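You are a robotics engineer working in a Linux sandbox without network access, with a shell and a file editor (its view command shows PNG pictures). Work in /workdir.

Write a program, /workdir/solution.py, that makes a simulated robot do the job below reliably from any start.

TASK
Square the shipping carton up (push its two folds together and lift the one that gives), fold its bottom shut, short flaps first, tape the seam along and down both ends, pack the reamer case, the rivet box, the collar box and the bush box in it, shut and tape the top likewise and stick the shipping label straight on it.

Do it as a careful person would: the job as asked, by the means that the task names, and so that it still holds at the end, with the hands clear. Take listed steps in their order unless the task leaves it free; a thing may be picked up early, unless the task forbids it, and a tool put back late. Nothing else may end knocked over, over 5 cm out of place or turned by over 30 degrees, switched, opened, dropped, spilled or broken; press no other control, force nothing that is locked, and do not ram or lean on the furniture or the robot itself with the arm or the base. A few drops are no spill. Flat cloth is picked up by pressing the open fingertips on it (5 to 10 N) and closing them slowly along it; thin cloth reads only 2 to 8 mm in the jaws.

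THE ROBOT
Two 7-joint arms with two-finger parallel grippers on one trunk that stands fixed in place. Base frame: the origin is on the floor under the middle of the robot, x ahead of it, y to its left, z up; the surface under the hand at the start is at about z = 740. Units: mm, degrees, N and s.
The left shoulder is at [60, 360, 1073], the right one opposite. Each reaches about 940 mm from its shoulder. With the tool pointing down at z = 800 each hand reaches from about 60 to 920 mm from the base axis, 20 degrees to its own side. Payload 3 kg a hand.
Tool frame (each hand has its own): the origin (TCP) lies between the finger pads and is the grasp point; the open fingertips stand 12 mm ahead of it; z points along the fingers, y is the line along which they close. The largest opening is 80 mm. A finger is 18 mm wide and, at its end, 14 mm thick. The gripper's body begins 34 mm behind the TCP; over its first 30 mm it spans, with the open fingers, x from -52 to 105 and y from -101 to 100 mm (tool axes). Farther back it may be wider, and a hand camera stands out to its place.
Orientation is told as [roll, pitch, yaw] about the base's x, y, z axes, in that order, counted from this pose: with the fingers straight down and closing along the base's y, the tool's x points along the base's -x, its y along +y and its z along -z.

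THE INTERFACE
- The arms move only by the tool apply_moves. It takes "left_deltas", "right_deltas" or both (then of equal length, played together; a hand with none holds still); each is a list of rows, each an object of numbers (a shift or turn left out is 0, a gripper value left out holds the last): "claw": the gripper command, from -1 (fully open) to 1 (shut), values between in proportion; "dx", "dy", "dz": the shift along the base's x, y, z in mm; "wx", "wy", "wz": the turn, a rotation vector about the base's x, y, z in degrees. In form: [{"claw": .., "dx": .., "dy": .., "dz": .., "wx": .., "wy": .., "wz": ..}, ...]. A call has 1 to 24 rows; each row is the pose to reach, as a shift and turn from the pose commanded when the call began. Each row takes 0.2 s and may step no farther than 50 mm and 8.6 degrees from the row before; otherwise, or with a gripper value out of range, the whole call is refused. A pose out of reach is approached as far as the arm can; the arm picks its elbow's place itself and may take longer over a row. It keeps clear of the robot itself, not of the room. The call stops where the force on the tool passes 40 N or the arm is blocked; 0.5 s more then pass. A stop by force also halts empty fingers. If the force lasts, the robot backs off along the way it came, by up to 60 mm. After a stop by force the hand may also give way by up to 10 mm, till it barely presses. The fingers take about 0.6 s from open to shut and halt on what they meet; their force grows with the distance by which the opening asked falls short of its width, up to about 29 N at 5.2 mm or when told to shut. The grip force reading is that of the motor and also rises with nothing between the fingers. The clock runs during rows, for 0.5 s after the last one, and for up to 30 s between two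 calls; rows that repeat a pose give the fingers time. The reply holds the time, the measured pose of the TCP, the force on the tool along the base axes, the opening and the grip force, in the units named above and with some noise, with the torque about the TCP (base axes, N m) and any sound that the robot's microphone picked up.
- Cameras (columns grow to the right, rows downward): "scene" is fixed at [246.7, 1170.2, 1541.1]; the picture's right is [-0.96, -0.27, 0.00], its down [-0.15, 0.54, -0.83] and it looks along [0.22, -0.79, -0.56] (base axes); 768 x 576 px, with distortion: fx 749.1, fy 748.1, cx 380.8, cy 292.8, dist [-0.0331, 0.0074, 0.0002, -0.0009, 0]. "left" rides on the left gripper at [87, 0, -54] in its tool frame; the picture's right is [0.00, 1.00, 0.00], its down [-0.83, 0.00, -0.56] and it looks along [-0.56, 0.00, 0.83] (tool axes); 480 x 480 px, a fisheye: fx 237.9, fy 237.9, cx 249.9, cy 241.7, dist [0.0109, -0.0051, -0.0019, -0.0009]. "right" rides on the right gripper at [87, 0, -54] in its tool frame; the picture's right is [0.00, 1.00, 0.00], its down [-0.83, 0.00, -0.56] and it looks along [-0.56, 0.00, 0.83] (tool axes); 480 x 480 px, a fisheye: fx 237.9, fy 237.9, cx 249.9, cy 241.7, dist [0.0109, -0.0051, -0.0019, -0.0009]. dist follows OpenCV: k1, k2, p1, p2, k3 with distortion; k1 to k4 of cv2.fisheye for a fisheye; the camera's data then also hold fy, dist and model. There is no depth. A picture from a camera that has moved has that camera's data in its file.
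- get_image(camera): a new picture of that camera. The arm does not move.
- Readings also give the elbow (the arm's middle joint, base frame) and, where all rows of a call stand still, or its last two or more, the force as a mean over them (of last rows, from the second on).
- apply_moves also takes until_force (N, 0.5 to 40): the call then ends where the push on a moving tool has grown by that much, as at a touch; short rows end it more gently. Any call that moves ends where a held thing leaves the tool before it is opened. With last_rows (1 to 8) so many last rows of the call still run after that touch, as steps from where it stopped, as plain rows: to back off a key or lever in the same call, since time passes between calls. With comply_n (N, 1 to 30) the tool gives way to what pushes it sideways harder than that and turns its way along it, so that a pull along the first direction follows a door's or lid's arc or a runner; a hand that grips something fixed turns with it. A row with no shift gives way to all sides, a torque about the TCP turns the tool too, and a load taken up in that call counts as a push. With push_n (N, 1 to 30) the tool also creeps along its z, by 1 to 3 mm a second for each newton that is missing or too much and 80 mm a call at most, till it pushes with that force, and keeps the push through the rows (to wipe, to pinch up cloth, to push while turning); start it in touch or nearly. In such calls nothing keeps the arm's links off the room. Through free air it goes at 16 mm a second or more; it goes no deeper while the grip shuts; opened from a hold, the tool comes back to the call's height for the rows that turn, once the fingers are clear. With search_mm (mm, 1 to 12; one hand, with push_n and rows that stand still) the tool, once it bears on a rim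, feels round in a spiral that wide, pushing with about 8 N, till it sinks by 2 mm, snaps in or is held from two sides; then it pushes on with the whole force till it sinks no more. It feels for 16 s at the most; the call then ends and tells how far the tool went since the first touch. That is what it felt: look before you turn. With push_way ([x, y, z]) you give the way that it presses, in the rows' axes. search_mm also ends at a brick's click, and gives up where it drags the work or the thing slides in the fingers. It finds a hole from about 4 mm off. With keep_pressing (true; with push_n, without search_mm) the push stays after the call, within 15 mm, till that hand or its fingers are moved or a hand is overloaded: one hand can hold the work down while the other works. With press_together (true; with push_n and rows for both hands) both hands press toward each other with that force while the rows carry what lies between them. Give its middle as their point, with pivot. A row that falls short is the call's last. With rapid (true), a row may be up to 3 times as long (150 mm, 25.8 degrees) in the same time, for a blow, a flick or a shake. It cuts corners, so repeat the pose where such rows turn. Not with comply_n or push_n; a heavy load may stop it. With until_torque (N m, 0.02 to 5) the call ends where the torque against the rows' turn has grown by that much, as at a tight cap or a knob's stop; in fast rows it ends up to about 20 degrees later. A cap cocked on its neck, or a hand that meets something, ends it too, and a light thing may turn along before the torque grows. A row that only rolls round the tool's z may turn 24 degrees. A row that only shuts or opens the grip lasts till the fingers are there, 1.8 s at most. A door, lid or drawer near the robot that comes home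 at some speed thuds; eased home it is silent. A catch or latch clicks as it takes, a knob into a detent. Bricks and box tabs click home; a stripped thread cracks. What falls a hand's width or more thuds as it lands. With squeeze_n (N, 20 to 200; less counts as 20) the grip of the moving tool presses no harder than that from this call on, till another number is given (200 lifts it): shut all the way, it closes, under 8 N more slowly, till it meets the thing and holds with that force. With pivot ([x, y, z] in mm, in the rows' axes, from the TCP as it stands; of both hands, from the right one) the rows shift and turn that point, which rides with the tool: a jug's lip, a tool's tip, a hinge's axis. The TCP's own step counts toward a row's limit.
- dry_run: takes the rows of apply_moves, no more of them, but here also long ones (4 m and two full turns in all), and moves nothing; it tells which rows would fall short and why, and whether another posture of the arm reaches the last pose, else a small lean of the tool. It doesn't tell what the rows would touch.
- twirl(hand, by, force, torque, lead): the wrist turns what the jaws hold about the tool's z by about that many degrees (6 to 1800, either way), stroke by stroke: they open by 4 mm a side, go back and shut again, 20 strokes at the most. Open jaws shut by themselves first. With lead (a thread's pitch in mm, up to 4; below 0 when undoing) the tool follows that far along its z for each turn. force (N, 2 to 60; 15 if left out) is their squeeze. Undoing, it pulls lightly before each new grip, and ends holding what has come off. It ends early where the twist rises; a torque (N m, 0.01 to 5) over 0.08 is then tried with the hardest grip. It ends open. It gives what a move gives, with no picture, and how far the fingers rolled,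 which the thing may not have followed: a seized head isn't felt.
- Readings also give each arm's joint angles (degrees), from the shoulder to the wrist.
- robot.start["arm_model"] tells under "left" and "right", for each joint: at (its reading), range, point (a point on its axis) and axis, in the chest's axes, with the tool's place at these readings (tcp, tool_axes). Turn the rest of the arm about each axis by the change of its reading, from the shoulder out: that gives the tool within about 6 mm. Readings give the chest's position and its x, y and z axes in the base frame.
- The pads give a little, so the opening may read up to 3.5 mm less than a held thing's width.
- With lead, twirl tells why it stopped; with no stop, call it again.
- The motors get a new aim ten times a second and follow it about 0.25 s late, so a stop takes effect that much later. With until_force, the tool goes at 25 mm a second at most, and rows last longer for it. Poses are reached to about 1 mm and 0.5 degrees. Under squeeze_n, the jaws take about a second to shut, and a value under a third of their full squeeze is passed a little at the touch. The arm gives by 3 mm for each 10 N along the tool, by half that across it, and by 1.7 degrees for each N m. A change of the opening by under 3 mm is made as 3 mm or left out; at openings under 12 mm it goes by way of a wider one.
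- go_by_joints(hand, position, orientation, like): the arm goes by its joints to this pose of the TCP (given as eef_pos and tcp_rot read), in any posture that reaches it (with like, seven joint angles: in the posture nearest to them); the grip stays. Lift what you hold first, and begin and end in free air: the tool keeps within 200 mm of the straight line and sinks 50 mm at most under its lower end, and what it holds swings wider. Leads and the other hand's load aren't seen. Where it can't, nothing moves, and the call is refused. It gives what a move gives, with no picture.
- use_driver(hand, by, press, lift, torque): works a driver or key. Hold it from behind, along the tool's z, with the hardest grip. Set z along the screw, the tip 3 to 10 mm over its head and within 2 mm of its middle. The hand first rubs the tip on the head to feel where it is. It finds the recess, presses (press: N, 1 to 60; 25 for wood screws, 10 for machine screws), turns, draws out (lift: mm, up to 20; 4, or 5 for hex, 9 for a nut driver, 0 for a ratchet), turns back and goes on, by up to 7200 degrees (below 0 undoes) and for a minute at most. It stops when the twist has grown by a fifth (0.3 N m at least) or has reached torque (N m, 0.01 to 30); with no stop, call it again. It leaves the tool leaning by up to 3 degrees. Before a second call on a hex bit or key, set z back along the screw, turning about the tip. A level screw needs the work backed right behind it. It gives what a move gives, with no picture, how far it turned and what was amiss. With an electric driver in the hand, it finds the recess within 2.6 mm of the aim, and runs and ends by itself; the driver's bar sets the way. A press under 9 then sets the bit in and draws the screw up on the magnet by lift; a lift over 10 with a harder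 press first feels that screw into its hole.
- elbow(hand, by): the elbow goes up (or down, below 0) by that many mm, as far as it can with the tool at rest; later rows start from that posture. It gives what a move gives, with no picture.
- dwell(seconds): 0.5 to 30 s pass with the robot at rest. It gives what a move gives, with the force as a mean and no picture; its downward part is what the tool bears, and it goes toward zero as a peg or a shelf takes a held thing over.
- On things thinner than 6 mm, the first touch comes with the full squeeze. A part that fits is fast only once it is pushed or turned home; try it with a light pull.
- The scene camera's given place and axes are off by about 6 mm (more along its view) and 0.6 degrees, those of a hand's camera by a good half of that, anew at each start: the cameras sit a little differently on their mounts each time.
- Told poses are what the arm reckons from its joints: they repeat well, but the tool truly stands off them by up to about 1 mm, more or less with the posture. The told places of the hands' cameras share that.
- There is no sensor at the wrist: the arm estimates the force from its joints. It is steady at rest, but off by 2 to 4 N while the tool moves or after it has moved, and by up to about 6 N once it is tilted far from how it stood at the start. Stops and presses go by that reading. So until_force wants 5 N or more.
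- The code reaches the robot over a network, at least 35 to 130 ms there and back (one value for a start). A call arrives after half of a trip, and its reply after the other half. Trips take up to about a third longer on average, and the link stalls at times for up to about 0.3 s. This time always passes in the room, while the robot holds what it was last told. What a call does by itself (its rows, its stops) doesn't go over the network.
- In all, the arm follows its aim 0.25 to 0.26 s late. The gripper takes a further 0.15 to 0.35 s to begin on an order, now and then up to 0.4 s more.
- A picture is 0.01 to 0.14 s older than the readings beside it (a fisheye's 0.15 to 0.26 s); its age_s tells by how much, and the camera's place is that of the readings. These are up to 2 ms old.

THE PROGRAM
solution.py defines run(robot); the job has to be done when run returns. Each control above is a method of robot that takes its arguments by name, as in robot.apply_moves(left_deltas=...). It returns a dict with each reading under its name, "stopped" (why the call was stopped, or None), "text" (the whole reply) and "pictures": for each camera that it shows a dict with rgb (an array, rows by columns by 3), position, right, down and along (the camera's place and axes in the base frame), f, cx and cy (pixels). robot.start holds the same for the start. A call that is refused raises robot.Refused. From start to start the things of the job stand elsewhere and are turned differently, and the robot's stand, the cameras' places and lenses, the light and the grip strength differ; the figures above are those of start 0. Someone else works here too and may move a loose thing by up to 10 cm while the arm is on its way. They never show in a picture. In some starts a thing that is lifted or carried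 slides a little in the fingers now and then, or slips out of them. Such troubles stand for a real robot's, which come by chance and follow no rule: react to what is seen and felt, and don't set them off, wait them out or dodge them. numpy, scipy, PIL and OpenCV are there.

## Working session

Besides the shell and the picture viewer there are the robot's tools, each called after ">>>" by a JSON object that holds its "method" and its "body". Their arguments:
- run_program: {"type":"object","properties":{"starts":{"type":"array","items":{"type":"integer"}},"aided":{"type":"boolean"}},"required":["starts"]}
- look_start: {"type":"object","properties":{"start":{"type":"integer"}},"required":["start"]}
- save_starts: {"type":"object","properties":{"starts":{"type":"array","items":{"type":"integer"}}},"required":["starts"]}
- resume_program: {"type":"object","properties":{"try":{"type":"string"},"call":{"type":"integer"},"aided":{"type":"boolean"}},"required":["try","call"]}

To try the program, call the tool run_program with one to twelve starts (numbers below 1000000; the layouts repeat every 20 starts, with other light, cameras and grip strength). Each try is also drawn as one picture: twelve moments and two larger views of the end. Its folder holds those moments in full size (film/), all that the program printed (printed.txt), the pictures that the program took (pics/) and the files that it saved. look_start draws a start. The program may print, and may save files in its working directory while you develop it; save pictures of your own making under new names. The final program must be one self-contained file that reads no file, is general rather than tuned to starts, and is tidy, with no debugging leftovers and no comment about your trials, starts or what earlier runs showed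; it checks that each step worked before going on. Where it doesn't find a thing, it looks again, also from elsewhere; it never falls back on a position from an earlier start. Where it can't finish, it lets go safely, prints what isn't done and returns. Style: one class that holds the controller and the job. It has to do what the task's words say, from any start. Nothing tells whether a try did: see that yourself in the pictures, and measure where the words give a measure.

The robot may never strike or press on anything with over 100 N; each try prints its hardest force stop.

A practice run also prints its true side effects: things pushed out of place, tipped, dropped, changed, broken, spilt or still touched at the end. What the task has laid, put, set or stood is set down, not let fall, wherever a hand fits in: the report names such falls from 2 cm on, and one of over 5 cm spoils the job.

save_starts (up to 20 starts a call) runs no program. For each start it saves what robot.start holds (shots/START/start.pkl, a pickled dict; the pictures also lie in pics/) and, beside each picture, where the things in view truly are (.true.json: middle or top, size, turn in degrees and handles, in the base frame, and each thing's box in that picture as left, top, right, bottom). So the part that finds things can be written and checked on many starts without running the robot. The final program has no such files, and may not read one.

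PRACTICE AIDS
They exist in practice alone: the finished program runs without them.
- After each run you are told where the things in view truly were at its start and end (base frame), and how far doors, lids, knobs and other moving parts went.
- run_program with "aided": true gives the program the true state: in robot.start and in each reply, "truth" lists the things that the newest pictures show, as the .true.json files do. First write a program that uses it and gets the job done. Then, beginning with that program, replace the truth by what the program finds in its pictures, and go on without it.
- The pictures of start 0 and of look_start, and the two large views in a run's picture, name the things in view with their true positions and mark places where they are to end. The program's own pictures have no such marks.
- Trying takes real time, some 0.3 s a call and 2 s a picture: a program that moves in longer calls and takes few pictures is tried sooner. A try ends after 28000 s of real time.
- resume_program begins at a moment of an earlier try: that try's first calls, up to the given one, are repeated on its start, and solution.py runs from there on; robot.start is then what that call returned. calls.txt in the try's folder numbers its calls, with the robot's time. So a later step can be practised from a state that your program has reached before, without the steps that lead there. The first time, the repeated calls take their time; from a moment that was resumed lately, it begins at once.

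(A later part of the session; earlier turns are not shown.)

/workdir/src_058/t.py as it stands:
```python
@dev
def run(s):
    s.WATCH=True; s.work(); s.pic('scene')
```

```bash
cd /workdir; sed -n 680,1010p solution.py
```

```text
            rows[:1] = rows_between(self.aim, rows[0], 49, 8.5)
            played = self.play(rows[:24], opening, options)
            if not played:
                return True
            reached, rows = rows[played - 1], rows[played:]
            for hand, goal in reached.items():
                far, angle = apart(goal, self.aim[hand])
                give = 8 + 0.6 * np.linalg.norm(self.force(hand))
                require(far < give + 15 * bool(rows) and angle < give, "a pose is out of reach")
            if not rows:
                return False
        raise RuntimeError("a path is out of reach")

    def play(self, rows, opening, options):
        """Send rows to the arms. Returns how many of them ran, or None after an until_force touch."""
        deltas = {}
        for hand in rows[0]:
            claw = {} if opening is None else {"claw": 1 - opening / 40}
            steps = [np.concatenate(gap(self.aim[hand], row[hand])).tolist() for row in rows]
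            deltas[hand + "_deltas"] = [dict(zip(("dx", "dy", "dz", "wx", "wy", "wz"), step), **claw)
                                        for step in steps]
        reply = self.call("apply_moves", **deltas, **options)
        if reply["stopped"]:
            self.aim = {hand: self.pose(hand) for hand in HANDS}
            reason = reply["stopped"].split(";")[0]
            require("as much as was asked" in reason, reason)
            return None
        short = dict(re.findall(r"(left|right) hand out of reach\D*(\d+)", reply["text"]))
        played = min(map(int, short.values()), default=len(rows))
        self.aim.update({hand: self.pose(hand) if hand in short else goal for hand, goal in rows[played - 1].items()})
        return played

    def both(self, pairs, **options):
        left, right = zip(*pairs)
        return self.move(left, right, **options)

    def one(self, hand, path, **options):
        return self.move(**{hand: path}, **options)

    def grip(self, hand, opening, hold=2):
        self.one(hand, self.aim[hand], opening=opening, hold=hold)
        return self.opening(hand)

    @staticmethod
    def heading(hand, pose):
        """Yaw of a tool, counted within the travel of that hand's last joint."""
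        camera = pose[:2, 0] - pose[:2, 2] * pose[2, 0] / min(pose[2, 2], -0.3)
        return wrap(math.degrees(math.atan2(-camera[1], -camera[0])), 360, -55 * SIDE[hand])

    @staticmethod
    def stretch(hand, pose):
        """Distance from the shoulder to the wrist for a tool pose."""
        return np.linalg.norm(place(pose, (0, 0, -207)) - (60, 360 * SIDE[hand], 1073))

    def route(self, hand, goal, height):
        """Up to a height, across to above the goal, turning the way that the wrist can, and down."""
        start = self.aim[hand]
        above = [shift(0, 0, max(0, height - pose[2, 3])) @ pose for pose in (start, goal)]
        first, second = self.heading(hand, start), self.heading(hand, goal)
        middle = blend(*above, 0.5)
        if abs(first - second) > 140:
            middle[:3, :3] = rot(Z, (first + second) / 2) @ DOWN
        while self.stretch(hand, middle) < 300:
            middle[0, 3] += 10
        return [above[0], middle, above[1], goal]

    def travel(self, left=None, right=None, height=1010, **options):
        goals = {hand: goal for hand, goal in zip(HANDS, (left, right)) if goal is not None}
        self.move(**{hand: self.route(hand, goal, height) for hand, goal in goals.items()},
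                  **{"mm": 48, "deg": 8.4, **options})

    def aside(self, hand, yaw=0):
        """Waiting pose of a hand beside the working spot; yaw counts toward camera outward."""
        middle = 0 if self.spot is None else self.spot[1]
        return frame((480, middle + 340 * SIDE[hand], 1060), rot(Z, -yaw * SIDE[hand]) @ DOWN)

    def stand_by(self, hands=HANDS, yaw=0, **options):
        """Take hands to their waiting poses, with the elbows up."""
        self.travel(**{hand: self.aside(hand, yaw) for hand in hands}, **options)
        for hand in hands:
            joints = self.now[hand + "_joint angles"]
            if abs(joints[2]) > 10 or abs(joints[4]) > 22:
                with contextlib.suppress(self.robot.Refused):
                    self.go_by_joints(hand, self.aside(hand, yaw), ELBOW_UP[:6] + [-yaw])

    def park(self, hand):
        """Take a hand well out of the other one's way."""
        self.travel(**{hand: frame((420, 540 * SIDE[hand], 1100), DOWN)})

    def raise_elbow(self, hand):
        """Bring an elbow that has swung out and down back up, with the tool at rest."""
        with contextlib.suppress(self.robot.Refused):
            if self.now[hand + "_elbow"][2] < 1360:
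                self.call("elbow", hand=hand, by=1400 - self.now[hand + "_elbow"][2])

    def go_by_joints(self, hand, goal, like):
        """Go to a pose through free air, into the posture nearest to the given joint angles."""
        angles = Rotation.from_matrix(goal[:3, :3] @ DOWN).as_euler("xyz", degrees=True)
        reply = self.call("go_by_joints", hand=hand, position=goal[:3, 3].tolist(),
                          orientation=angles.tolist(), like=like)
        self.aim[hand] = self.pose(hand) if reply["stopped"] else goal
        require(not reply["stopped"], reply["stopped"])

    # ---------------------------------------------------------------- looking

    def look(self, *hands):
        views = []
        for hand in hands:
            view = make_view(self.call("get_image", camera=hand)["pictures"][hand], self.opening(hand))
            if hand not in self.wood:
                self.wood[hand] = wood_colour(view)
            view.hand, view.pose = hand, view.told @ self.mount[hand]
            view.colours -= self.wood[hand]
            view.kinds = classify(view.colours)
            views.append(view)
        return views

    def look_over(self, x, y, z, tilt, yaw, opening=80):
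        """Views of both hands from poses that mirror each other."""
        self.travel(*(eye((x, y * SIDE[hand], z), tilt, yaw * SIDE[hand]) for hand in HANDS),
                    height=980 if self.foot is None else 1040, opening=opening, hold=1)
        return self.look(*HANDS)

    def seek(self, name, locate, good, views, window, wide=None):
        """What locate finds in the views; unless it fits well, search the table from other places too."""
        best = locate(views, window)
        for outlook in OUTLOOKS:
            if best[1] < good:
                other = locate(self.look_over(*outlook), self.table() if wide is None else wide)
                best = max(best, other, key=lambda found: found[1])
        require(best[1] > 0.7 * good, f"the {name} cannot be found")
        return best[0]

    def table(self):
        return np.array([self.near_edge, self.leaflet[0, 3] + 130, -650, self.left_edge])

    def survey(self):
        """Look the table over from three sides, true up the cameras and find everything."""
        views = self.look_over(470, 230, 1200, 15, 0, 0)
        views += self.look_over(520, 170, 1050, 25, 40) + self.look_over(520, 310, 1050, 25, -100)
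        self.mount = true_mounts(views)
        for view in views:
            view.pose = view.told @ self.mount[view.hand]
        self.leaflet = self.seek("leaflet", locate_leaflet, 0.3, views, (600, 900, -150, 200), (500, 1000, -400, 400))
        self.near_edge, self.left_edge = table_edges(views, self.leaflet)
        self.find_flat(views, (self.near_edge + 100, 750, -300, 350), 0.35)
        self.gun = self.seek("tape gun", locate_gun, 0.45, views, (self.near_edge + 20, 650, -620, -150))
        self.find_label(views, (520, 900, -560, -120), 0.26)
        for name in BOXES:
            self.find_box(name, views, self.table() + (0, -100, 350, 0), 0.28)
        self.choose_spot()

    def find_flat(self, views, window, good=0.4):
        self.carton = self.seek("flat carton", locate_flat, good, views, window)

    def find_label(self, views, window, good=0.3):
        self.label = self.seek("label", locate_label, good, views, window)

    def sight_box(self, name, views, window):
        """Pose and size of a box, which lies flat unless it has tumbled on to a side or an end, and the fit."""
        taken = self.footprints(name) + self.fixtures()
        taken += [rectangle(self.carton, -108, 108, -78, 78)] if self.foot else []
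        options = []
        for order in ((0, 1, 2), (0, 2, 1), (1, 2, 0))[:3 if name in self.tumbled else 1]:
            size = tuple(BOXES[name][axis] for axis in order)
            pose, fit = locate_box(views, name, window, size, taken)
            options.append((fit + 0.1 * (not options), (pose, size), fit))
        return max(options, key=lambda option: option[0])[1:]

    def find_box(self, name, views, window=None, good=0.35):
        window = around(self.boxes[name][:, 3], 120) if window is None else window
        sight = functools.partial(self.sight_box, name)
        self.boxes[name], self.sizes[name] = self.seek(name, sight, good, views, window)

    def check_neighbours(self, name, views):
        """Note where the boxes near one are now, as far as the views show them well."""
        for other, box in self.boxes.items():
            if other != name and apart(box, self.boxes[name])[0] < 220:
                found, fit = self.sight_box(other, views, around(box[:, 3], 110))
                if fit > 0.5:
                    self.boxes[other], self.sizes[other] = found

    def find_carton(self, flaps):
        """Look at the squared carton from two corners, and from the sides if it is not as expected.

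        Returns the views, with the flap angles and the shear that they show.
        """
        views = []
        for x, y, tilt, yaw in ((195, 195, 52, -135), (0, 280, 45, -90)):
            self.travel(*(eye(self.carton[:3, 3] + (x * SIDE[hand], y * SIDE[hand], 225), tilt,
                              yaw + 180 * (hand == "right")) for hand in HANDS), height=1030, hold=1)
            views += self.look(*HANDS)
            pose, angles, shear, fit = locate_carton(views, self.carton, -self.foot, flaps)
            if fit > 0.3 and np.abs(angles - flaps).max() < 25:
                break
        for x, y, yaw in itertools.product((0, -150), (120, -120), (-25, 25)):
            if fit < 0.3:
                guess = frame(self.carton[:3, 3] + (x, y, 0), rot(Z, yaw) @ self.carton[:3, :3])
                other = locate_carton(views, guess, -self.foot, flaps)
                pose, angles, shear, fit = other if other[3] > fit else (pose, angles, shear, fit)
        require(fit > 0.27, "the carton cannot be found")
        self.carton, self.flaps = pose, flaps
        return SimpleNamespace(views=views, long_flaps=angles[:2], short_flaps=angles[2:], shear=shear)
    # ---------------------------------------------------------------- making room

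    def footprint(self, name, pose=None):
        length, width, _ = self.sizes[name]
        pose = self.boxes[name] if pose is None else pose
        return rectangle(pose, -length / 2, length / 2, -width / 2, width / 2)

    def fixtures(self):
        """Outlines of what must stay where it is: gun, label feeder, and the leaflet with what it hides."""
        return [rectangle(self.gun, -62, 80, -14, 14), rectangle(self.gun, 77, 187, -30, 80),
                rectangle(self.gun, 187, 248, -46, 30), rectangle(self.label, -35, 86, -61, 61),
                place(self.leaflet, [(0, -215, 0), (300, -400, 0), (300, 400, 0), (0, 215, 0)])]

    def footprints(self, but):
        return [self.footprint(name) for name in self.boxes if name != but]

    def choose_spot(self):
        """Where the carton is worked on: clear of the fixtures, both its ends within the right arm's reach.

        Where the fixtures push it far to the left it stands at a slant, which spares the right wrist.
        """
        for x in range(560, 400, -5):
            y = least = math.sqrt(248 ** 2 - (x - 365) ** 2) - 153
            while clearance(rim(rectangle(level(x, y, 0), -135, 135, -300, 110), 12), self.fixtures()[:4]) < 15:
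                y += 5
            off_leaflet = clearance(rim(rectangle(level(x, y, 0), -135, 135, -260, 110)), self.fixtures()[4:])
            if off_leaflet > 25 and math.hypot(x + 120, y + 257) < 765:
                break
        self.spot = np.array([max(x, self.near_edge + 130), y])
        self.slant = 9 * ramp(y - least, 30, 90) * ramp(-x, -550, -520)

    def home(self, height):
        return level(*self.spot, TABLE + height, self.slant)

    def slide_path(self, flat):
        """Poses of the flat carton on its way to the working spot, kept off the fixtures."""
        start, goal = flat @ shift(75, 0, 0), level(*self.spot, TABLE, -90) @ shift(75, 0, 0)

        def path(bulge):
            return [frame(math.sin(math.pi * share) ** 0.5 * bulge) @ blend(start, goal, share)
                    @ shift(-75, 0, 0) for share in np.linspace(0, 1, 13)]

        def merit(bulge):
            rims = [rim(rectangle(pose, -105, 255, -126, 126), 10) for pose in path(bulge)[1:]]
            return min(clearance(np.concatenate(rims), self.fixtures()), 20) - 0.05 * np.abs(bulge).sum()

        return path(max((np.array([x, y, 0]) for x in range(-90, 1, 30) for y in (0, 30, 60)), key=merit))

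    def swept(self):
        """Outlines of where the carton and the hands will be while it is slid, squared, turned and packed."""
        outlines = [outline for pose in (level(*self.spot, TABLE), self.home(0))
                    for outline in (rectangle(pose, -160, 160, -270, 100), place(pose, LEFT_HAND_SWEEP))]
        if self.foot is None:
            outlines += [rectangle(pose, -105, 255, -126, 126) for pose in self.slide_path(self.carton)]
        return outlines

    def reach(self, hand, poses):
        """How far the least convenient of some poses lies within the reach of an arm."""
        return min(min(250 - abs(self.stretch(hand, pose) - 545), 125 - abs(self.heading(hand, pose) + 45 * SIDE[hand]))
                   for pose in poses)

    def off_leaflet(self, points):
        x, y, z = place(np.linalg.inv(self.leaflet), points).T
        return np.maximum(np.abs(y) - 217, 0.59 * z - 0.81 * x - 4).min()

    def room(self, poses, opening, target, carton=None, overhang=10):
        """Least room between a hand in some poses, with what overhangs its fingers, and all but its target."""
        fingers = rim(rectangle(shift(0, 0, 12), -overhang, overhang, -opening / 2 - 14, opening / 2 + 14), 3)
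        body = rim(np.array(HAND_BODY, float), 3)
        points = np.concatenate([place(pose, [*fingers, *body, *(body - 60 * Z)]) for pose in poses])
        solids = [(self.footprint(name), self.sizes[name][2]) for name in self.boxes if name != target]
        solids += list(zip(self.fixtures(), (45, 58, 58, 76)))[3 * (target == "tape gun"):]
        solids.append((rectangle(self.label, -58, 0, -39, 39), 76))
        rooms = [clearance(points[points[:, 2] < TABLE + height + 4], [outline]) for outline, height in solids]
        rooms.append(self.off_leaflet(points))
        if self.foot or carton is not None:
            x, y, z = place(np.linalg.inv(self.carton if self.foot else carton), points).T
            flare = 58 * (self.flaps == SPREAD or not self.foot) * np.interp(z, (48, 95, 115, 125), (0, 1, 1, 0))
            rooms.append(np.max([np.abs(x) - 111, np.abs(y) - 80 - flare, z - 130], 0).min())
        return min(rooms)

    def in_the_way(self, name):
        return clearance(rim(self.footprint(name)), self.swept()) < 8 or self.best_grasp(name, True).room < 4

    def make_room(self):
        """Set the boxes aside that lie in the way or could not be taken for packing."""
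        self.stand_by()
        views = self.look(*HANDS)
        for name in self.boxes:
            self.find_box(name, views, good=0.25)
        for _ in range(12):
            blocking = [name for name in self.boxes if self.in_the_way(name)]
            if not blocking:
                return
            self.set_aside(min(blocking, key=lambda name: self.best_grasp(name, False).cost
                               - 0.2 * self.boxes[name][1, 3]))
        raise RuntimeError("the boxes could not be moved out of the way")

    def free_place(self, name):
        others, fixtures, swept, options = self.footprints(name), self.fixtures(), self.swept(), []
        for x, y, yaw in itertools.product(np.arange(self.near_edge + 50, 760, 15),
                                           np.arange(self.spot[1] + 130, self.left_edge - 30, 15), (0, 90)):
            pose = level(x, y, TABLE + self.sizes[name][2], yaw)
            edge = rim(self.footprint(name, pose), 4)
            room = min(clearance(edge, others) - 30, clearance(edge, fixtures) - 35,
                       edge[:, 0].min() - self.near_edge - 20, self.left_edge - edge[:, 1].max() - 20)
            if room > -20:
                cramped = max(0, 320 - math.hypot(x - 60, y - 360))
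                remote = abs(y - self.left_edge) + abs(x - self.spot[0] - 50) / 4
                options.append((min(room, 8) - cramped - 0.01 * remote, pose))
        for _, pose in sorted(options, key=lambda option: -option[0]):
            if clearance(rim(self.footprint(name, pose)), swept) > 15 and self.best_grasp(name, True, pose).room > 12:
                return pose
        raise RuntimeError(f"there is no free place for the {name}")

    # ---------------------------------------------------------------- handling the boxes, with the left hand

    def best_grasp(self, name, packing, box=None):
        """The best grasp on a box: shallow and at its set place for packing, else deep and anywhere.

        A grip names the size that the jaws span and how far toward the camera they take it.
        """
        box, size, depth = self.boxes[name] if box is None else box, self.sizes[name], 9 if packing else 18
        grips = [(1, offset) for offset in (0, -8, 8, -16, 16)] + [(0, 0)] * (size[0] <= 70)
        carton, options = self.home(53) if packing else None, []
        grips, pitches = ([PACKED[name][0]], [0]) if packing else (grips, (0, 18, 35))
        for (across, offset), way, pitch, lean in itertools.product(grips, (-1, 1), pitches, (0, -5, 5, -10, 10)):
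            point = way * offset, 0, 12 - depth + np.sign(depth - 12) * abs(lean) / 4
```

```bash
cd /workdir; sed -n 1190,1216p solution.py; echo ...; sed -n 1255,1290p solution.py; echo ...; grep -n "    def " solution.py | sed -n '75,200p' | tr '\n' ' '
```

```text
        self.move(right=frame(55 * outward - 5 * Z) @ self.aim["right"], mm=8)
        self.move(left=frame(-25 * outward) @ self.aim["left"], mm=6, hold=1)
        require(self.is_square(), "the carton did not stay square")

    def is_square(self):
        """Whether the carton stands squared where it lay flat."""
        self.carton, self.foot = self.flat @ shift(12, 0, 78) @ turn(X, 90), 126
        with contextlib.suppress(RuntimeError):
            if abs(self.find_carton(OPEN).shear) < 11:
                return True
        self.carton, self.foot, self.flaps = self.flat, None, None
        return False

    def tip_over(self, start, half_width, across, grasp, goal, turning=90):
        """Pinch two walls, turn the carton about the line between the hands and set it down at goal.

        start has x from the left hand to the right one and z up; its -y side comes up.
        across holds the carton's reach from that line toward +y and toward -z.
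        """
        up = rot(X, 0.39 * turning or -30 * (start[0, 3] < 450)) @ Z

        def hands(pose, off):
            pair = []
            for outward in (-X, X):
                z, x = -(outward + up) * sin(45), (outward - up) * sin(45)
                pair.append(pose @ tool(outward * (half_width + off) + (0, *grasp) - 12 * z + 9 * x, z, x))
            return pair
...

    def swing_round(self):
        """Turn the carton by a flap until its seam will point at the robot."""
        grasp, goal = tool((0, 76.5, 113), -Z, X), self.home(self.foot) @ turn(Z, 180)
        self.stand_by(yaw=90, opening=40)
        self.move(right=[self.carton @ shift(0, 0, 60) @ grasp, self.carton @ grasp])
        require(self.grip("right", 0, 4) < 6, "the fingers missed the flap")
        self.move(right=[blend(self.carton, goal, share) @ shift(0, 0, 1) @ grasp
                         for share in np.linspace(0, 1, 13)], mm=20, hold=1)
        self.grip("right", 30)
        self.move(right=goal @ shift(0, 0, 60) @ grasp)
        self.carton = goal @ turn(Z, 180)
        self.find_carton(OPEN)

    def lay_down(self):
        """First quarter turn, about the long walls' middles: the taped end goes toward the leaflet."""
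        self.put_right()
        self.tip_over(self.carton @ turn(Z, -90), 78, (108, 126), (0, 15), self.spot + (20, 0))
        self.carton = shift(20, 0, 0) @ self.home(108) @ turn(Y, 90)
        self.find_carton(CLOSED)

    def set_upright(self):
        """Second quarter turn: the taped end goes down."""
        self.tip_over(self.carton @ turn(Y, -90) @ turn(Z, -90), 78, (54, 108), (-25, 0), self.spot)
        self.carton, self.foot = self.home(53), 53
        self.find_carton(OPEN)

    # ---------------------------------------------------------------- folding

    def on_long_flap(self, outward, angle, reach, lean, off=0.0, inside=False):
        """Fingers on a long flap that is folded in by angle, reach from its hinge, off short of it."""
        hinge = 75 * outward + 51 * Z
        along, face = Z * cos(angle) - outward * sin(angle), outward * cos(angle) + Z * sin(angle)
        x, z = outward * cos(lean) - Z * sin(lean), -outward * sin(lean) - Z * cos(lean)
        if inside and angle + lean > 0:
            tip = hinge + 75 * along - off * x + (75 - reach) * z
...
1256:    def swing_round(self): 1269:    def lay_down(self): 1276:    def set_upright(self): 1284:    def on_long_flap(self, outward, angle, reach, lean, off=0.0, inside=False): 1299:    def spread(self): 1301:        def hands(angle, off=0.0): 1312:    def fold_short_flaps(self): 1314:        def hands(angle, off=0.0, height=0.0): 1327:    def fold_long_flaps(self): 1329:        def holder(height, y=-40): 1332:        def on(outward, angle, off=0.0): 1335:        def approach(outward): 1348:    def fold(self): 1357:    def gun_pose(self, hold, x, y, z, lean): 1363:    def gun_grasp(gun, x, way, height=0.0, lean=0.0): 1366:    def gun_room(self, poses): 1369:    def search_gun(self): 1381:    def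 hover_gun(self): 1410:    def gun_swing(gun, x, way, top): 1417:    def open_place(self, holds): 1422:        def merit(gun): 1430:    def grasp_gun(self, pose, put_down, width=22): 1438:    def gun_lift(self): 1442:    def release_gun(self, pose, gun): 1448:    def shift_gun(self, x, way, top, lean): 1459:        def put_down(): 1471:    def tip_gun(self, pose, way): 1477:        def put_down(): 1489:    def best_gun_grip(self, gun): 1507:    def drag_gun(self): 1517:    def stow_gun(self): 1532:    def beside_carton(self, hold=GUN_HOLD): 1536:    def gun_way(self, gun, x): 1550:    def gun_grip(self): 1553:    def return_gun(self, x=GUN_GRIP): 1563:    def gun_droop(self, lying): 1569:    def feel_roller(self, touching): 1577:    def run_tape(self, lying): 1586:        def gun(x, z, lean, y=0.0): 1589:        def on_far_wall(z, angle): 1593:        def on_both_flaps(height): 1596:        def on_left_flap(height, y=55): 1635:    def is_taped(self): 1639:    def tape(self): 1660:    def bring_over(self, over): 1666:    def pack(self, name): 1701:    def at_edge(origin, pitch, x, z): 1706:    def take_label(self): 1708:        def at(x, z): 1727:    def label_place(self): 1730:    def on_label(self, x, height): 1733:    def pin(self, touching): 1741:    def lay_label(self): 1765:    def press_label(self): 1776:    def stick_label(self): 1784:    def lower(self, hand): 1788:    def let_go(self): 1811:    def attempt(self, step, tries=6): 1827:    def plan(self): 1839:    def work(self): 
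```

```bash
cd /workdir; sed -n 1297,1356p solution.py; echo ...; sed -n 1658,1700p solution.py; echo ...;  sed -n 1782,1852p solution.py; sed -n 355,385p runs/102_start317/calls.txt | awk '{printf "%s:%s:%s  ", $1,$2,substr($4,1,5)} END{print ""}'; cat dev/off.py; cat src/t.py; cat src/mk
```

```text
        return self.carton @ leaning(outward, lean, tip)

    def spread(self):
        """Bend both long flaps out, which makes room for the hands."""
        def hands(angle, off=0.0):
            return [self.on_long_flap(outward, angle, 55, 35, off, True) for outward in (Y, -Y)]

        self.put_right()
        self.stand_by(yaw=90, opening=60)
        self.both([raised(hands(0, -60), 70), raised(hands(0, 8), 35), hands(0, 8)])
        self.both([hands(angle) for angle in np.linspace(0, -90, 10)], hold=14)
        self.both([hands(angle) for angle in (-70, -50, -30)]
                  + [raised(hands(-30, -20), 50), raised(hands(-30, -80), 80)])
        require(self.find_carton(SPREAD).long_flaps.max() < -25, "the long flaps did not stay bent out")

    def fold_short_flaps(self):
        """Each hand takes one flap, so that their pushes cancel."""
        def hands(angle, off=0.0, height=0.0):
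            reach = np.interp(angle, (0, 30, 55, 80), (60, 56, 40, 33))
            pair = []
            for end, outward in ((-X, Y), (X, -Y)):
                along, face = Z * cos(angle) - end * sin(angle), end * cos(angle) + Z * sin(angle)
                tip = (159 if angle <= 90 else 145) * end + (47 + height) * Z + reach * along + (3 + off) * face
                pair.append(self.carton @ leaning(outward, 30, tip))
            return pair

        self.both([hands(0, 20, 75), hands(0, 12)], opening=80)
        self.both([hands(angle) for angle in (0, 8, 16, 24, 32, 42, 52, 62, 72, 81, 90, 100, 110)], mm=8, hold=10)
        self.both([hands(90), hands(70), hands(50), hands(50, 0, 70)])

    def fold_long_flaps(self):
        """The right hand keeps the short flaps down until the left long flap covers them."""
        def holder(height, y=-40):
            return self.carton @ leaning(-Y, 10, (0, y, height))

        def on(outward, angle, off=0.0):
            return self.on_long_flap(outward, angle, 62, 55, off)

        def approach(outward):
            return [shift(0, 0, 50) @ on(outward, -55, 45), on(outward, -55, 45), on(outward, -55, 8)]

        self.move(left=[shift(0, 130, 0) @ self.aim["left"], approach(Y)[0]])
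        self.move(left=approach(Y)[1:], right=[holder(150), holder(105)])
        self.move(right=holder(42), mm=10, hold=1)
        self.move(left=[on(Y, angle) for angle in np.linspace(-50, 70, 13)], hold=1)
        self.move(right=[holder(95), holder(130, -130)] + approach(-Y))
        self.move(left=[on(Y, angle) for angle in (78, 86, 95)], hold=1)
        self.move(right=[on(-Y, angle) for angle in np.linspace(-50, 95, 15)], hold=1)
        self.call("dwell", seconds=4)
        self.both([(on(Y, angle), on(-Y, angle)) for angle in (80, 65, 50, 35)] + [(on(Y, 35, 60), on(-Y, 35, 60))])

    def fold(self):
        self.stand_by(yaw=90)
        self.fold_short_flaps()
        self.fold_long_flaps()
        seen = self.find_carton(FOLDED)
        require(seen.long_flaps.min() > 25 and seen.short_flaps.min() > 50, "the flaps did not stay folded")

    # ---------------------------------------------------------------- taping

...
    # ---------------------------------------------------------------- packing

    def bring_over(self, over):
        """Carry a box low to the carton's left side, then over the long flap to between the short ones."""
        beside = frame(place(self.carton, (0, 250, 165)), over[:3, :3])
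        self.carry(shift(0, 0, -95) @ beside)
        self.move(left=[beside, beside, over, over, shift(0, 0, -25) @ over, shift(0, 0, -55) @ over])

    def pack(self, name):
        """Lower a box into the carton, the hand's body between the short flaps or over the long ones."""
        if name not in self.boxes:
            return
        _, point, camera, pitch = PACKED[name]
        over = self.carton @ tool((*point[:2], 165), -Z, camera) @ turn(Y, pitch)
        self.park("right")
        if name in self.tumbled:
            self.travel(left=over, opening=80, hold=1)
            if seen_inside(*self.look("left"), self.carton, name) > 25:
                print(f"Not done as asked: the {name} fell into the carton instead of being set down.")
                del self.boxes[name]
                return
            self.find_box(name, self.look_over(*OUTLOOKS[1]), self.table())
        for _ in range(5):
            grasp = self.hover(name, True)
            if grasp:
                break
            self.set_aside(name)
        require(grasp, f"there is no room to grasp the {name}")
        self.pick(name, grasp)
        pose = shift(0, 0, point[2] - 165 + self.sizes[name][2] - BOXES[name][2]) @ over
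        self.bring_over(over)
        self.move(left=pose, mm=5, hold=1, until_force=12)
        require(self.aim["left"][2, 3] < pose[2, 3] + 12, f"the {name} does not go into the carton")
        self.release("left", 8)
        del self.boxes[name]
        self.move(left=over, mm=20, hold=1)
        pose, _, _, fit = locate_carton(self.look("left"), self.carton, -self.foot, SPREAD, 15)
        if fit < 0.3 or apart(pose, self.carton)[0] > 3 or not self.boxes:
            self.find_carton(SPREAD)

    # ---------------------------------------------------------------- labelling

    @staticmethod
...
    # ---------------------------------------------------------------- the job

    def lower(self, hand):
        """Lower what a hand holds until it touches down, wherever that is."""
        self.one(hand, shift(0, 0, TABLE + 15 - self.aim[hand][2, 3]) @ self.aim[hand], mm=5, until_force=8)

    def let_go(self):
        """After a mishap: put down what is still held, open the hands and draw them clear."""
        self.call("dwell", seconds=0.5)
        for hand, (name, put_down) in list(self.load.items()):
            for way_down in (put_down, put_down, functools.partial(self.lower, hand)):
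                    if hand in self.load and self.opening(hand) > 10:
                        self.raise_elbow(hand)
                        self.one(hand, shift(0, 0, max(0, 1000 - self.aim[hand][2, 3])) @ self.aim[hand], mm=20)
                        way_down()
            if self.load.pop(hand, None):
                self.tumbled.add(name)
        for hand in HANDS:
            with contextlib.suppress(RuntimeError, self.robot.Refused):
                self.grip(hand, min(80, self.opening(hand) + 20))
                self.one(hand, self.aim[hand] @ shift(0, 0, -50 * (self.aim[hand][2, 3] < 1020)), mm=15)
        for hand in HANDS:
            with contextlib.suppress(RuntimeError, self.robot.Refused):
                self.travel(**{hand: self.aside(hand, 50)}, height=1040)
            with contextlib.suppress(RuntimeError, self.robot.Refused):
                if self.aim[hand][2, 3] > 850:
                    self.go_by_joints(hand, self.aside(hand, 50), ELBOW_UP)

    def attempt(self, step, tries=6):
        """Run a step; after a mishap let go, see how the carton stands and try again."""
        before = self.carton, self.foot, self.flaps
        for count in range(1, tries + 1):
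            try:
                if count > 1:
                    self.carton, self.foot, self.flaps = before
                    if self.foot:
                        self.find_carton(self.flaps)
                return step()
            except Exception as trouble:
                print(f"Trouble: {trouble}")
                self.let_go()
                if count == tries:
                    raise

    def plan(self):
        return [
            ("square the carton up", [self.survey, self.square]),
            ("fold the bottom shut", [self.stand_up, self.swing_round, self.spread, self.fold]),
            ("tape the bottom", [self.tape, self.stow_gun]),
            ("turn the carton over", [self.lay_down, self.set_upright, self.spread]),
            *((f"pack the {name}", [functools.partial(self.pack, name)]) for name in PACKED),
            ("shut the top", [self.fold]),
            ("tape the top", [self.tape, self.stow_gun]),
            ("stick the label on", [self.stick_label, self.press_label, self.stand_by]),
        ]

    def work(self):
        plan = self.plan()
        for index, (_, steps) in enumerate(plan):
            try:
                for step in steps:
                    self.attempt(step)
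            except Exception:
                print("Not done: " + "; ".join(task for task, _ in plan[index:]))
                return
        print("The carton is packed, taped and labelled.")


def run(robot):
    Packer(robot).work()
355:735.6:apply  356:735.6:get_i  357:738.6:apply  358:738.7:get_i  359:738.8:get_i  360:746.2:apply  361:746.2:get_i  362:746.3:get_i  363:753.5:apply  364:753.6:get_i  365:753.6:get_i  366:760.1:apply  367:764.0:apply  368:764.2:get_i  369:766.4:apply  370:768.4:apply  371:770.4:apply  372:772.3:apply  373:777.2:apply  374:779.3:apply  375:780.3:dwell  376:781.9:apply  377:783.3:apply  378:784.4:apply  379:785.2:apply  380:787.4:apply  381:788.5:go_by  382:790.8:apply  383:791.6:go_by  384:795.1:apply  385:795.2:get_i  
import sys,glob,json,pickle,time,os,numpy as np
sys.path.insert(0,'/workdir/dev')
import lay
from PIL import Image
np.set_printoptions(precision=2,suppress=True,linewidth=200)
src=''.join(open(f).read() for f in sorted(glob.glob('/workdir/src/p[1-4]*.py')))
exec(compile(src,'sol','exec'))
def picture(path):
    c=json.load(open(path.replace('.png','.json'))); c['rgb']=np.array(Image.open(path).convert('RGB')); return c
def survey_views(k,mount=None):
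    out=[]; wood={}
    for i,f in enumerate(lay.pics(k)):
        h='left' if 'left' in f else 'right'; p=picture(f)
        v=make_view(p,0 if i<2 else 80); v.hand=h; v.rgb=p['rgb']; out.append(v)
        if h not in wood: wood[h]=wood_colour(v)
        v.colours-=wood[h]; v.kinds=classify(v.colours)
        if mount: v.pose=v.told@mount[h]
    return out
def mont(ims,cols,path='/tmp/a.png'):
    ims=[np.dstack([i]*3) if i.ndim==2 else i for i in ims]
    h=max(i.shape[0] for i in ims); w=max(i.shape[1] for i in ims)
    W=np.zeros((h*((len(ims)+cols-1)//cols),w*cols,3),np.uint8)
    for n,i in enumerate(ims): W[n//cols*h:n//cols*h+i.shape[0],n%cols*w:n%cols*w+i.shape[1]]=np.clip(i,0,255)
    Image.fromarray(W).save(path)
def load(f):
    d=pickle.load(open(f,'rb')); v=make_view(d['picture'],d['opening']); v.pose=v.told@d['mount']; v.colours-=d['wood']; v.kinds=classify(v.colours)
    v.hand=d['hand']; v.rgb=d['picture']['rgb']; v.d=d; v.T={t['name'].replace('shipping carton ',''):t for t in d['truth'] or []}; v.file=f; return v
def loads(run,pat): return [load(f) for f in sorted(glob.glob(f'/workdir/runs/{run}/v_*_{pat}_*.pkl'))]
def tagged(v,im=None):
    im=np.ascontiguousarray(np.clip(v.rgb if im is None else im,0,255).astype(np.uint8)); cv2.putText(im,os.path.basename(v.file)[2:-4],(4,14),0,.5,(255,255,0)); return im
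@dev
def run(s):
    s.work(); s.pic('scene')
#!/bin/bash
cd /workdir/src; cat p[1-4]*.py aid.py ${1:-t.py} > ../solution.py; python3 -m py_compile ../solution.py
```

```bash
cd /workdir; cat src/aid.py; python3 - <<'E'
import cv2,numpy as np
d='runs/102_start317/pics/'
T=[]
for n in ['409_left','416_left','434_left','438_left','440_left','443_left']:
    im=cv2.imread(d+n+'.png'); im=np.clip(im*1.3,0,255).astype(np.uint8); cv2.putText(im,n,(5,25),0,.8,(0,0,255),2); T.append(im)
cv2.imwrite('/tmp/a.png',np.vstack([np.hstack(T[:3]),np.hstack(T[3:])]))
E
```

```text
import time
Trouble=RuntimeError
np.set_printoptions(precision=1,suppress=True,linewidth=200)
class Dev(Packer):
    TRUTH=True
    def __init__(s,robot):
        s.f=open('log.txt','a'); s.n=0; s.T={}; s.note(robot.start); super().__init__(robot)
    def log(s,*a): print(*a,file=s.f,flush=True)
    def note(s,o):
        if o.get('truth'): s.fresh={t['name'].replace('shipping carton ',''):t for t in o['truth']}; s.T.update(s.fresh)
    def call(s,name,**kw):
        import sys
        o=super().call(name,**kw); s.n+=1; s.note(o); s.last=o
        f=sys._getframe(1)
        while f.f_code.co_name in('call','play','move','one','both','grip','travel','look','pic','release','carry'): f=f.f_back
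        if 'left_eef_pos' in o and name!='get_image':
            hs=[h for h in HANDS if h+'_deltas' in kw or kw.get('hand')==h] or HANDS
            s.log(f"#{s.n} t={o['time_s']} {f.f_code.co_name}",*[f"{h[0].upper()} {np.round(o[h+'_eef_pos']).astype(int)} {np.round(o[h+'_tcp_rot']).astype(int)} F{np.round(o[h+'_ft_force']).astype(int)} M{o[h+'_torque']} o{o[h+'_opening']:.0f}{'g%.0f'%o[h+'_grip_force'] if o[h+'_grip_force']>5 else ''} Q{np.round(o[h+'_joint angles']).astype(int)}" for h in hs],o['stopped'] or '',
              *[f'{k}: {v}' for k,v in o.items() if not any(k.startswith(p) for p in('left_','right_','chest','time_s','stopped','text','truth','pictures','right joints','left joints'))])
        return o
    def pic(s,c='scene'):
        o=s.call('get_image',camera=c); out=[]
        for t in o.get('truth') or []:
            n=t['name']
            if n=='shipping carton': out.insert(0,f"carton {t['centre']} yaw {t['yaw']} tilt {t['tilt']}")
            elif n=='shipping label' and t['centre'][2]!=815: out.insert(0,f"LABEL {t['centre']} yaw {t['yaw']} tilt {t['tilt']} z {t['foot_top_z']}")
            elif 'now' in t: out.append(''.join(w[0] for w in n.split()[2:]).replace('bbf','Bb').replace('btf','Bt').replace('bw','Bw')+f"={t['now']:.1f}")
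        s.log(f'#{s.n} PIC',c,' '.join(sorted(out))); return o
    def tf(s,n,dz=0,dyaw=0,key='centre'):
        t=s.T[n]; p=t[key] if key=='centre' else t[key][0]
        return level(p[0],p[1],p[2]+dz,t['yaw']+dyaw)
    def restore(s):
        import pickle,base64; s.slant=0; s.__dict__.update(pickle.loads(base64.b64decode(STATE)))
    def save(s):
        import pickle
        pickle.dump({k:v for k,v in s.__dict__.items() if k in('mount','wood','boxes','sizes','gun','gun_home','gun_out','label','carton','flaps','spot','slant','near_edge','left_edge','leaflet','tumbled','foot')},open(f'state_{s.n:04}.pkl','wb'))
    def look(s,*hands):
        import pickle,sys
        V=[]
        for h in hands:
            v,=super().look(h); V.append(v); tag=getattr(s,'tag',None) or sys._getframe(1).f_code.co_name
            pickle.dump(dict(hand=h,tag=tag,picture=s.last['pictures'][h],truth=s.last.get('truth'),opening=s.opening(h),tool=s.pose(h),mount=s.mount[h],wood=s.wood[h],carton=s.carton,boxes=dict(s.boxes),gun=s.gun,label=s.label,n=s.n),open(f'v_{s.n:03}_{tag}_{h}.pkl','wb'))
        return V
    def snap(s,tag,*hands):
        s.tag=tag; s.look(*hands); s.tag=None
    def err(s,F,n,key='centre',d=0,per=360):
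        r=f"{n} {F[:3,3]} {yaw_of(F):.1f} fit {s.fits}"
        if n in getattr(s,'fresh',{}):
            t=s.fresh[n]; p=t[key] if key=='centre' else t[key][0]; r+=f" err {F[:2,3]-p[:2]} {wrap(yaw_of(F)-t.get('yaw',0)-d,per):.1f} tilt {t.get('tilt')}"
        s.log('    SEEN',r)
    def seek(s,name,locate,*a):
        s.fits=[]
        def l(*b):
            r=locate(*b); s.fits.append(round(float(r[1]),2)); return r
        try: return super().seek(name,l,*a)
        except Trouble: s.log('    NOT FOUND',name,s.fits); raise
    def find_box(s,name,*a,**k): super().find_box(name,*a,**k); s.err(s.boxes[name],name,per=180)
    def check_neighbours(s,name,v):
        b=dict(s.boxes); super().check_neighbours(name,v)
        for n in b:
            if b[n] is not s.boxes[n]: s.fits=f'nb moved {apart(b[n],s.boxes[n])[0]:.0f}'; s.err(s.boxes[n],n,per=180)
    def hover_gun(s):
        r=super().hover_gun(); s.fits=(GF[:],r); GF.clear(); s.err(s.gun,'red tape gun','handles'); return r
    def search_gun(s):
        try: super().search_gun()
        finally: s.fits=('SEARCH',GF[:],s.gun[:3,2].round(2).tolist()); GF.clear(); s.err(s.gun,'red tape gun','handles')
    def find_label(s,*a): super().find_label(*a); s.err(s.label,'shipping label',d=90)
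    def find_flat(s,*a): super().find_flat(*a); s.err(s.carton,'shipping carton')
    def survey(s):
        super().survey(); s.log('    SURVEY spot',s.spot,'slant',round(s.slant),'edges',s.near_edge,s.left_edge,'leaflet',s.leaflet[:2,3])
    def find_carton(s,flaps,*a):
        before=s.carton; s.fresh={}; s.T={k:v for k,v in s.T.items() if 'wall' not in k and 'flap' not in k and k!='shipping carton'}
        try: r=super().find_carton(flaps,*a)
        finally: s.log('    CARTON',*[f"{p[:2,3]} yaw {math.degrees(math.atan2(-p[0,1],p[1,1])):.1f} moved {apart(p,before)[0]:.0f} flaps {fl.astype(int)} shear {sh:.0f} fit {fit:.2f};" for p,fl,sh,fit in LAST],s.truth_carton(LAST[-1][0]) if LAST else ''); LAST.clear()
        if flaps==CLOSED: s.log('    TAPE',taped_share(r.views,s.carton))
        return r
    def truth_carton(s,p):
        T=s.T; r=''
        for a,b in (('shipping carton','back wall'),('left wall','right wall')):
            if a in T and b in T: r=f"err {p[:2,3]-(np.array(T[a]['centre'][:2])+T[b]['centre'][:2])/2}"; break
        return r+' '+' '.join(sorted(''.join(w[0] for w in n.split()).replace('bbf','Bb').replace('btf','Bt').replace('bw','Bw')+f"={t['now']:.0f}" for n,t in T.items() if 'now' in t and ('flap' in n or n=='left wall')))
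    def gun_droop(s,l):
        r=super().gun_droop(l); t=s.T.get('red tape gun'); tr=None
        if t:
            inv=np.linalg.inv(s.pose('right')); h=place(inv,t['handles'][0]); c=place(inv,t['centre']); tr=np.degrees(np.arctan2(c[2]-h[2],h[0]-c[0])).round(1)
        s.log('    DROOP %.1f'%-gap(np.eye(4),r)[1][1],'true',tr); return r
    def feel_roller(s,t):
        r=super().feel_roller(t); s.log('    FEEL %.1f'%r); return r
    def release_gun(s,*a):
        s.pic('scene'); super().release_gun(*a)
    def drop_at(s,where):
        s.stand_by(yaw=50); s.hover_gun(); s.gun_home=s.gun; s.gun_out=True
        s.grasp_gun(s.gun_grasp(s.gun,GUN_GRIP,-1),s.return_gun); way=s.gun_way(s.gun,GUN_GRIP)
        g=lambda x,z,l,y=0:s.gun_pose(GUN_HOLD,x,y,z,l)
        there=[g(30,40-s.foot,10,-160),g(136,6,6,-130),g(132,6,6)]; back=[g(-20,105,10,-160),g(-100,120,15,-40),g(-150,110,25)]
        path=way[:where] if isinstance(where,int) else way+(there if where[0]=='t' else back)[:int(where[1])]
        s.move(right=path,mm=45,deg=8.4); s.release('right',58); s.call('dwell',seconds=2); s.pic('scene'); s.pic('right')
        s.log('DROPPED',where,s.T.get('red tape gun')); s.let_go()
    def drops(s,*W):
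        for w in W:
            try: s.drop_at(w)
            except Trouble as e: s.log('EARLY',e); s.let_go()
            s.attempt(s.stow_gun,3); s.find_carton(s.flaps); s.log('RECOVERED',w)
    def drop_views(s,w):
        s.drop_at(w); s.tag='drop'
        for o in OUTLOOKS: s.look_over(*o)
        s.stand_by()
        for p in ((380,-120,1180,15,40),(620,-80,1180,15,90),(400,-330,1080,35,60),(600,-330,1080,35,110)):
            s.travel(right=eye(p[:3],*p[3:]),height=1040,hold=1); s.look('right')
        s.stand_by(yaw=50); s.pic('scene')
    def recover(s):
        s.gun_home=s.gun
        try: s.find_carton(s.flaps)
        except Trouble as e: s.log('EARLY',e)
        s.stand_by(yaw=50); s.attempt(s.stow_gun,3); s.find_carton(s.flaps); s.put_right(); s.log('RECOVERED'); s.pic('scene')
    DROP=None
    def bring_over(s,over):
        if s.DROP and s.DROP[0] is None: s.DROP.pop(0); return super().bring_over(over)
        if not s.DROP: return super().bring_over(over)
        y,z=s.DROP.pop(0); beside=frame(place(s.carton,(0,250,165)),over[:3,:3]); s.carry(shift(0,0,-95)@beside)
        y0=place(np.linalg.inv(s.carton),over[:3,3])[1]; at=frame(place(s.carton,(0,max(y,y0),z)),over[:3,:3])
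        s.move(left=[beside,beside,frame(place(s.carton,(0,max(y,y0),165)),over[:3,:3]),at]); s.grip('left',80,4); s.inside(); s.grip('left',0,4)
        raise RuntimeError('dropped on purpose')
    def inside(s):
        s.snap('inside','left'); inv=np.linalg.inv(s.carton)
        s.log('    INSIDE',*[f"{n[:4]} {place(inv,t['centre']).round()} yaw {t['yaw']:.0f} tilt {t['tilt']};" for n,t in s.fresh.items() if n in BOXES and np.abs(place(inv,t['centre'])[:2]).max()<160])
    first=0
    def plan(s): return super().plan()[s.first:]
    def work(s,first=0): s.first=first; super().work()
    WATCH=False
    def move(s,left=None,right=None,**k):
        import sys; r=super().move(left,right,**k)
        if s.WATCH and left is not None and sys._getframe(1).f_code.co_name=='run_tape':
            s.call('get_image',camera='scene'); T=s.fresh; s.log('    WATCH',*[f"{n} {T[n]['centre'][:2]}" for n in T if n in('shipping carton','left wall','right wall','back wall')],T.get('shipping carton',{}).get('yaw'))
        return r
    def let_go(s):
        import sys,traceback; s.log('MISHAP',sys.exc_info()[1],'' if isinstance(sys.exc_info()[1],Trouble) else traceback.format_exc()); s.save(); s.pic('scene'); s.snap('mishap',*HANDS); super().let_go()
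    def attempt(s,step,*a):
        s.log('STEP',getattr(step,'__name__',None) or step.args,f'#{s.n}'); s.save(); return super().attempt(step,*a)
LAST=[]; GF=[]; SKEW=[]
def noting(f):
    def g(*a):
        r=f(*a); GF.append(round(float(r[1]),2)); return r
    return g
locate_gun,locate_tilted_gun=noting(locate_gun),noting(locate_tilted_gun)
_lle=locate_label_end
def locate_label_end(v,e):
    r=_lle(v,e)
    if SKEW: r=r[0]@turn(Z,SKEW.pop()),r[1]
    print('    LABELEND',place(np.linalg.inv(e),r[0][:3,3]),round(wrap(yaw_of(r[0])-yaw_of(e)),1),round(r[1],2),file=open('log.txt','a')); return r
_locate_carton=locate_carton
def locate_carton(*a):
    r=_locate_carton(*a); LAST.append(r); return r
def dev(job):
    def run(robot):
        s=Dev(robot)
        try: job(s)
        except Trouble as e:
            s.log('TROUBLE',e,s.now['text'][:0]); s.pic('scene'); s.pic('left'); s.pic('right')
        except Exception:
            import traceback; s.log(traceback.format_exc())
    return run
```

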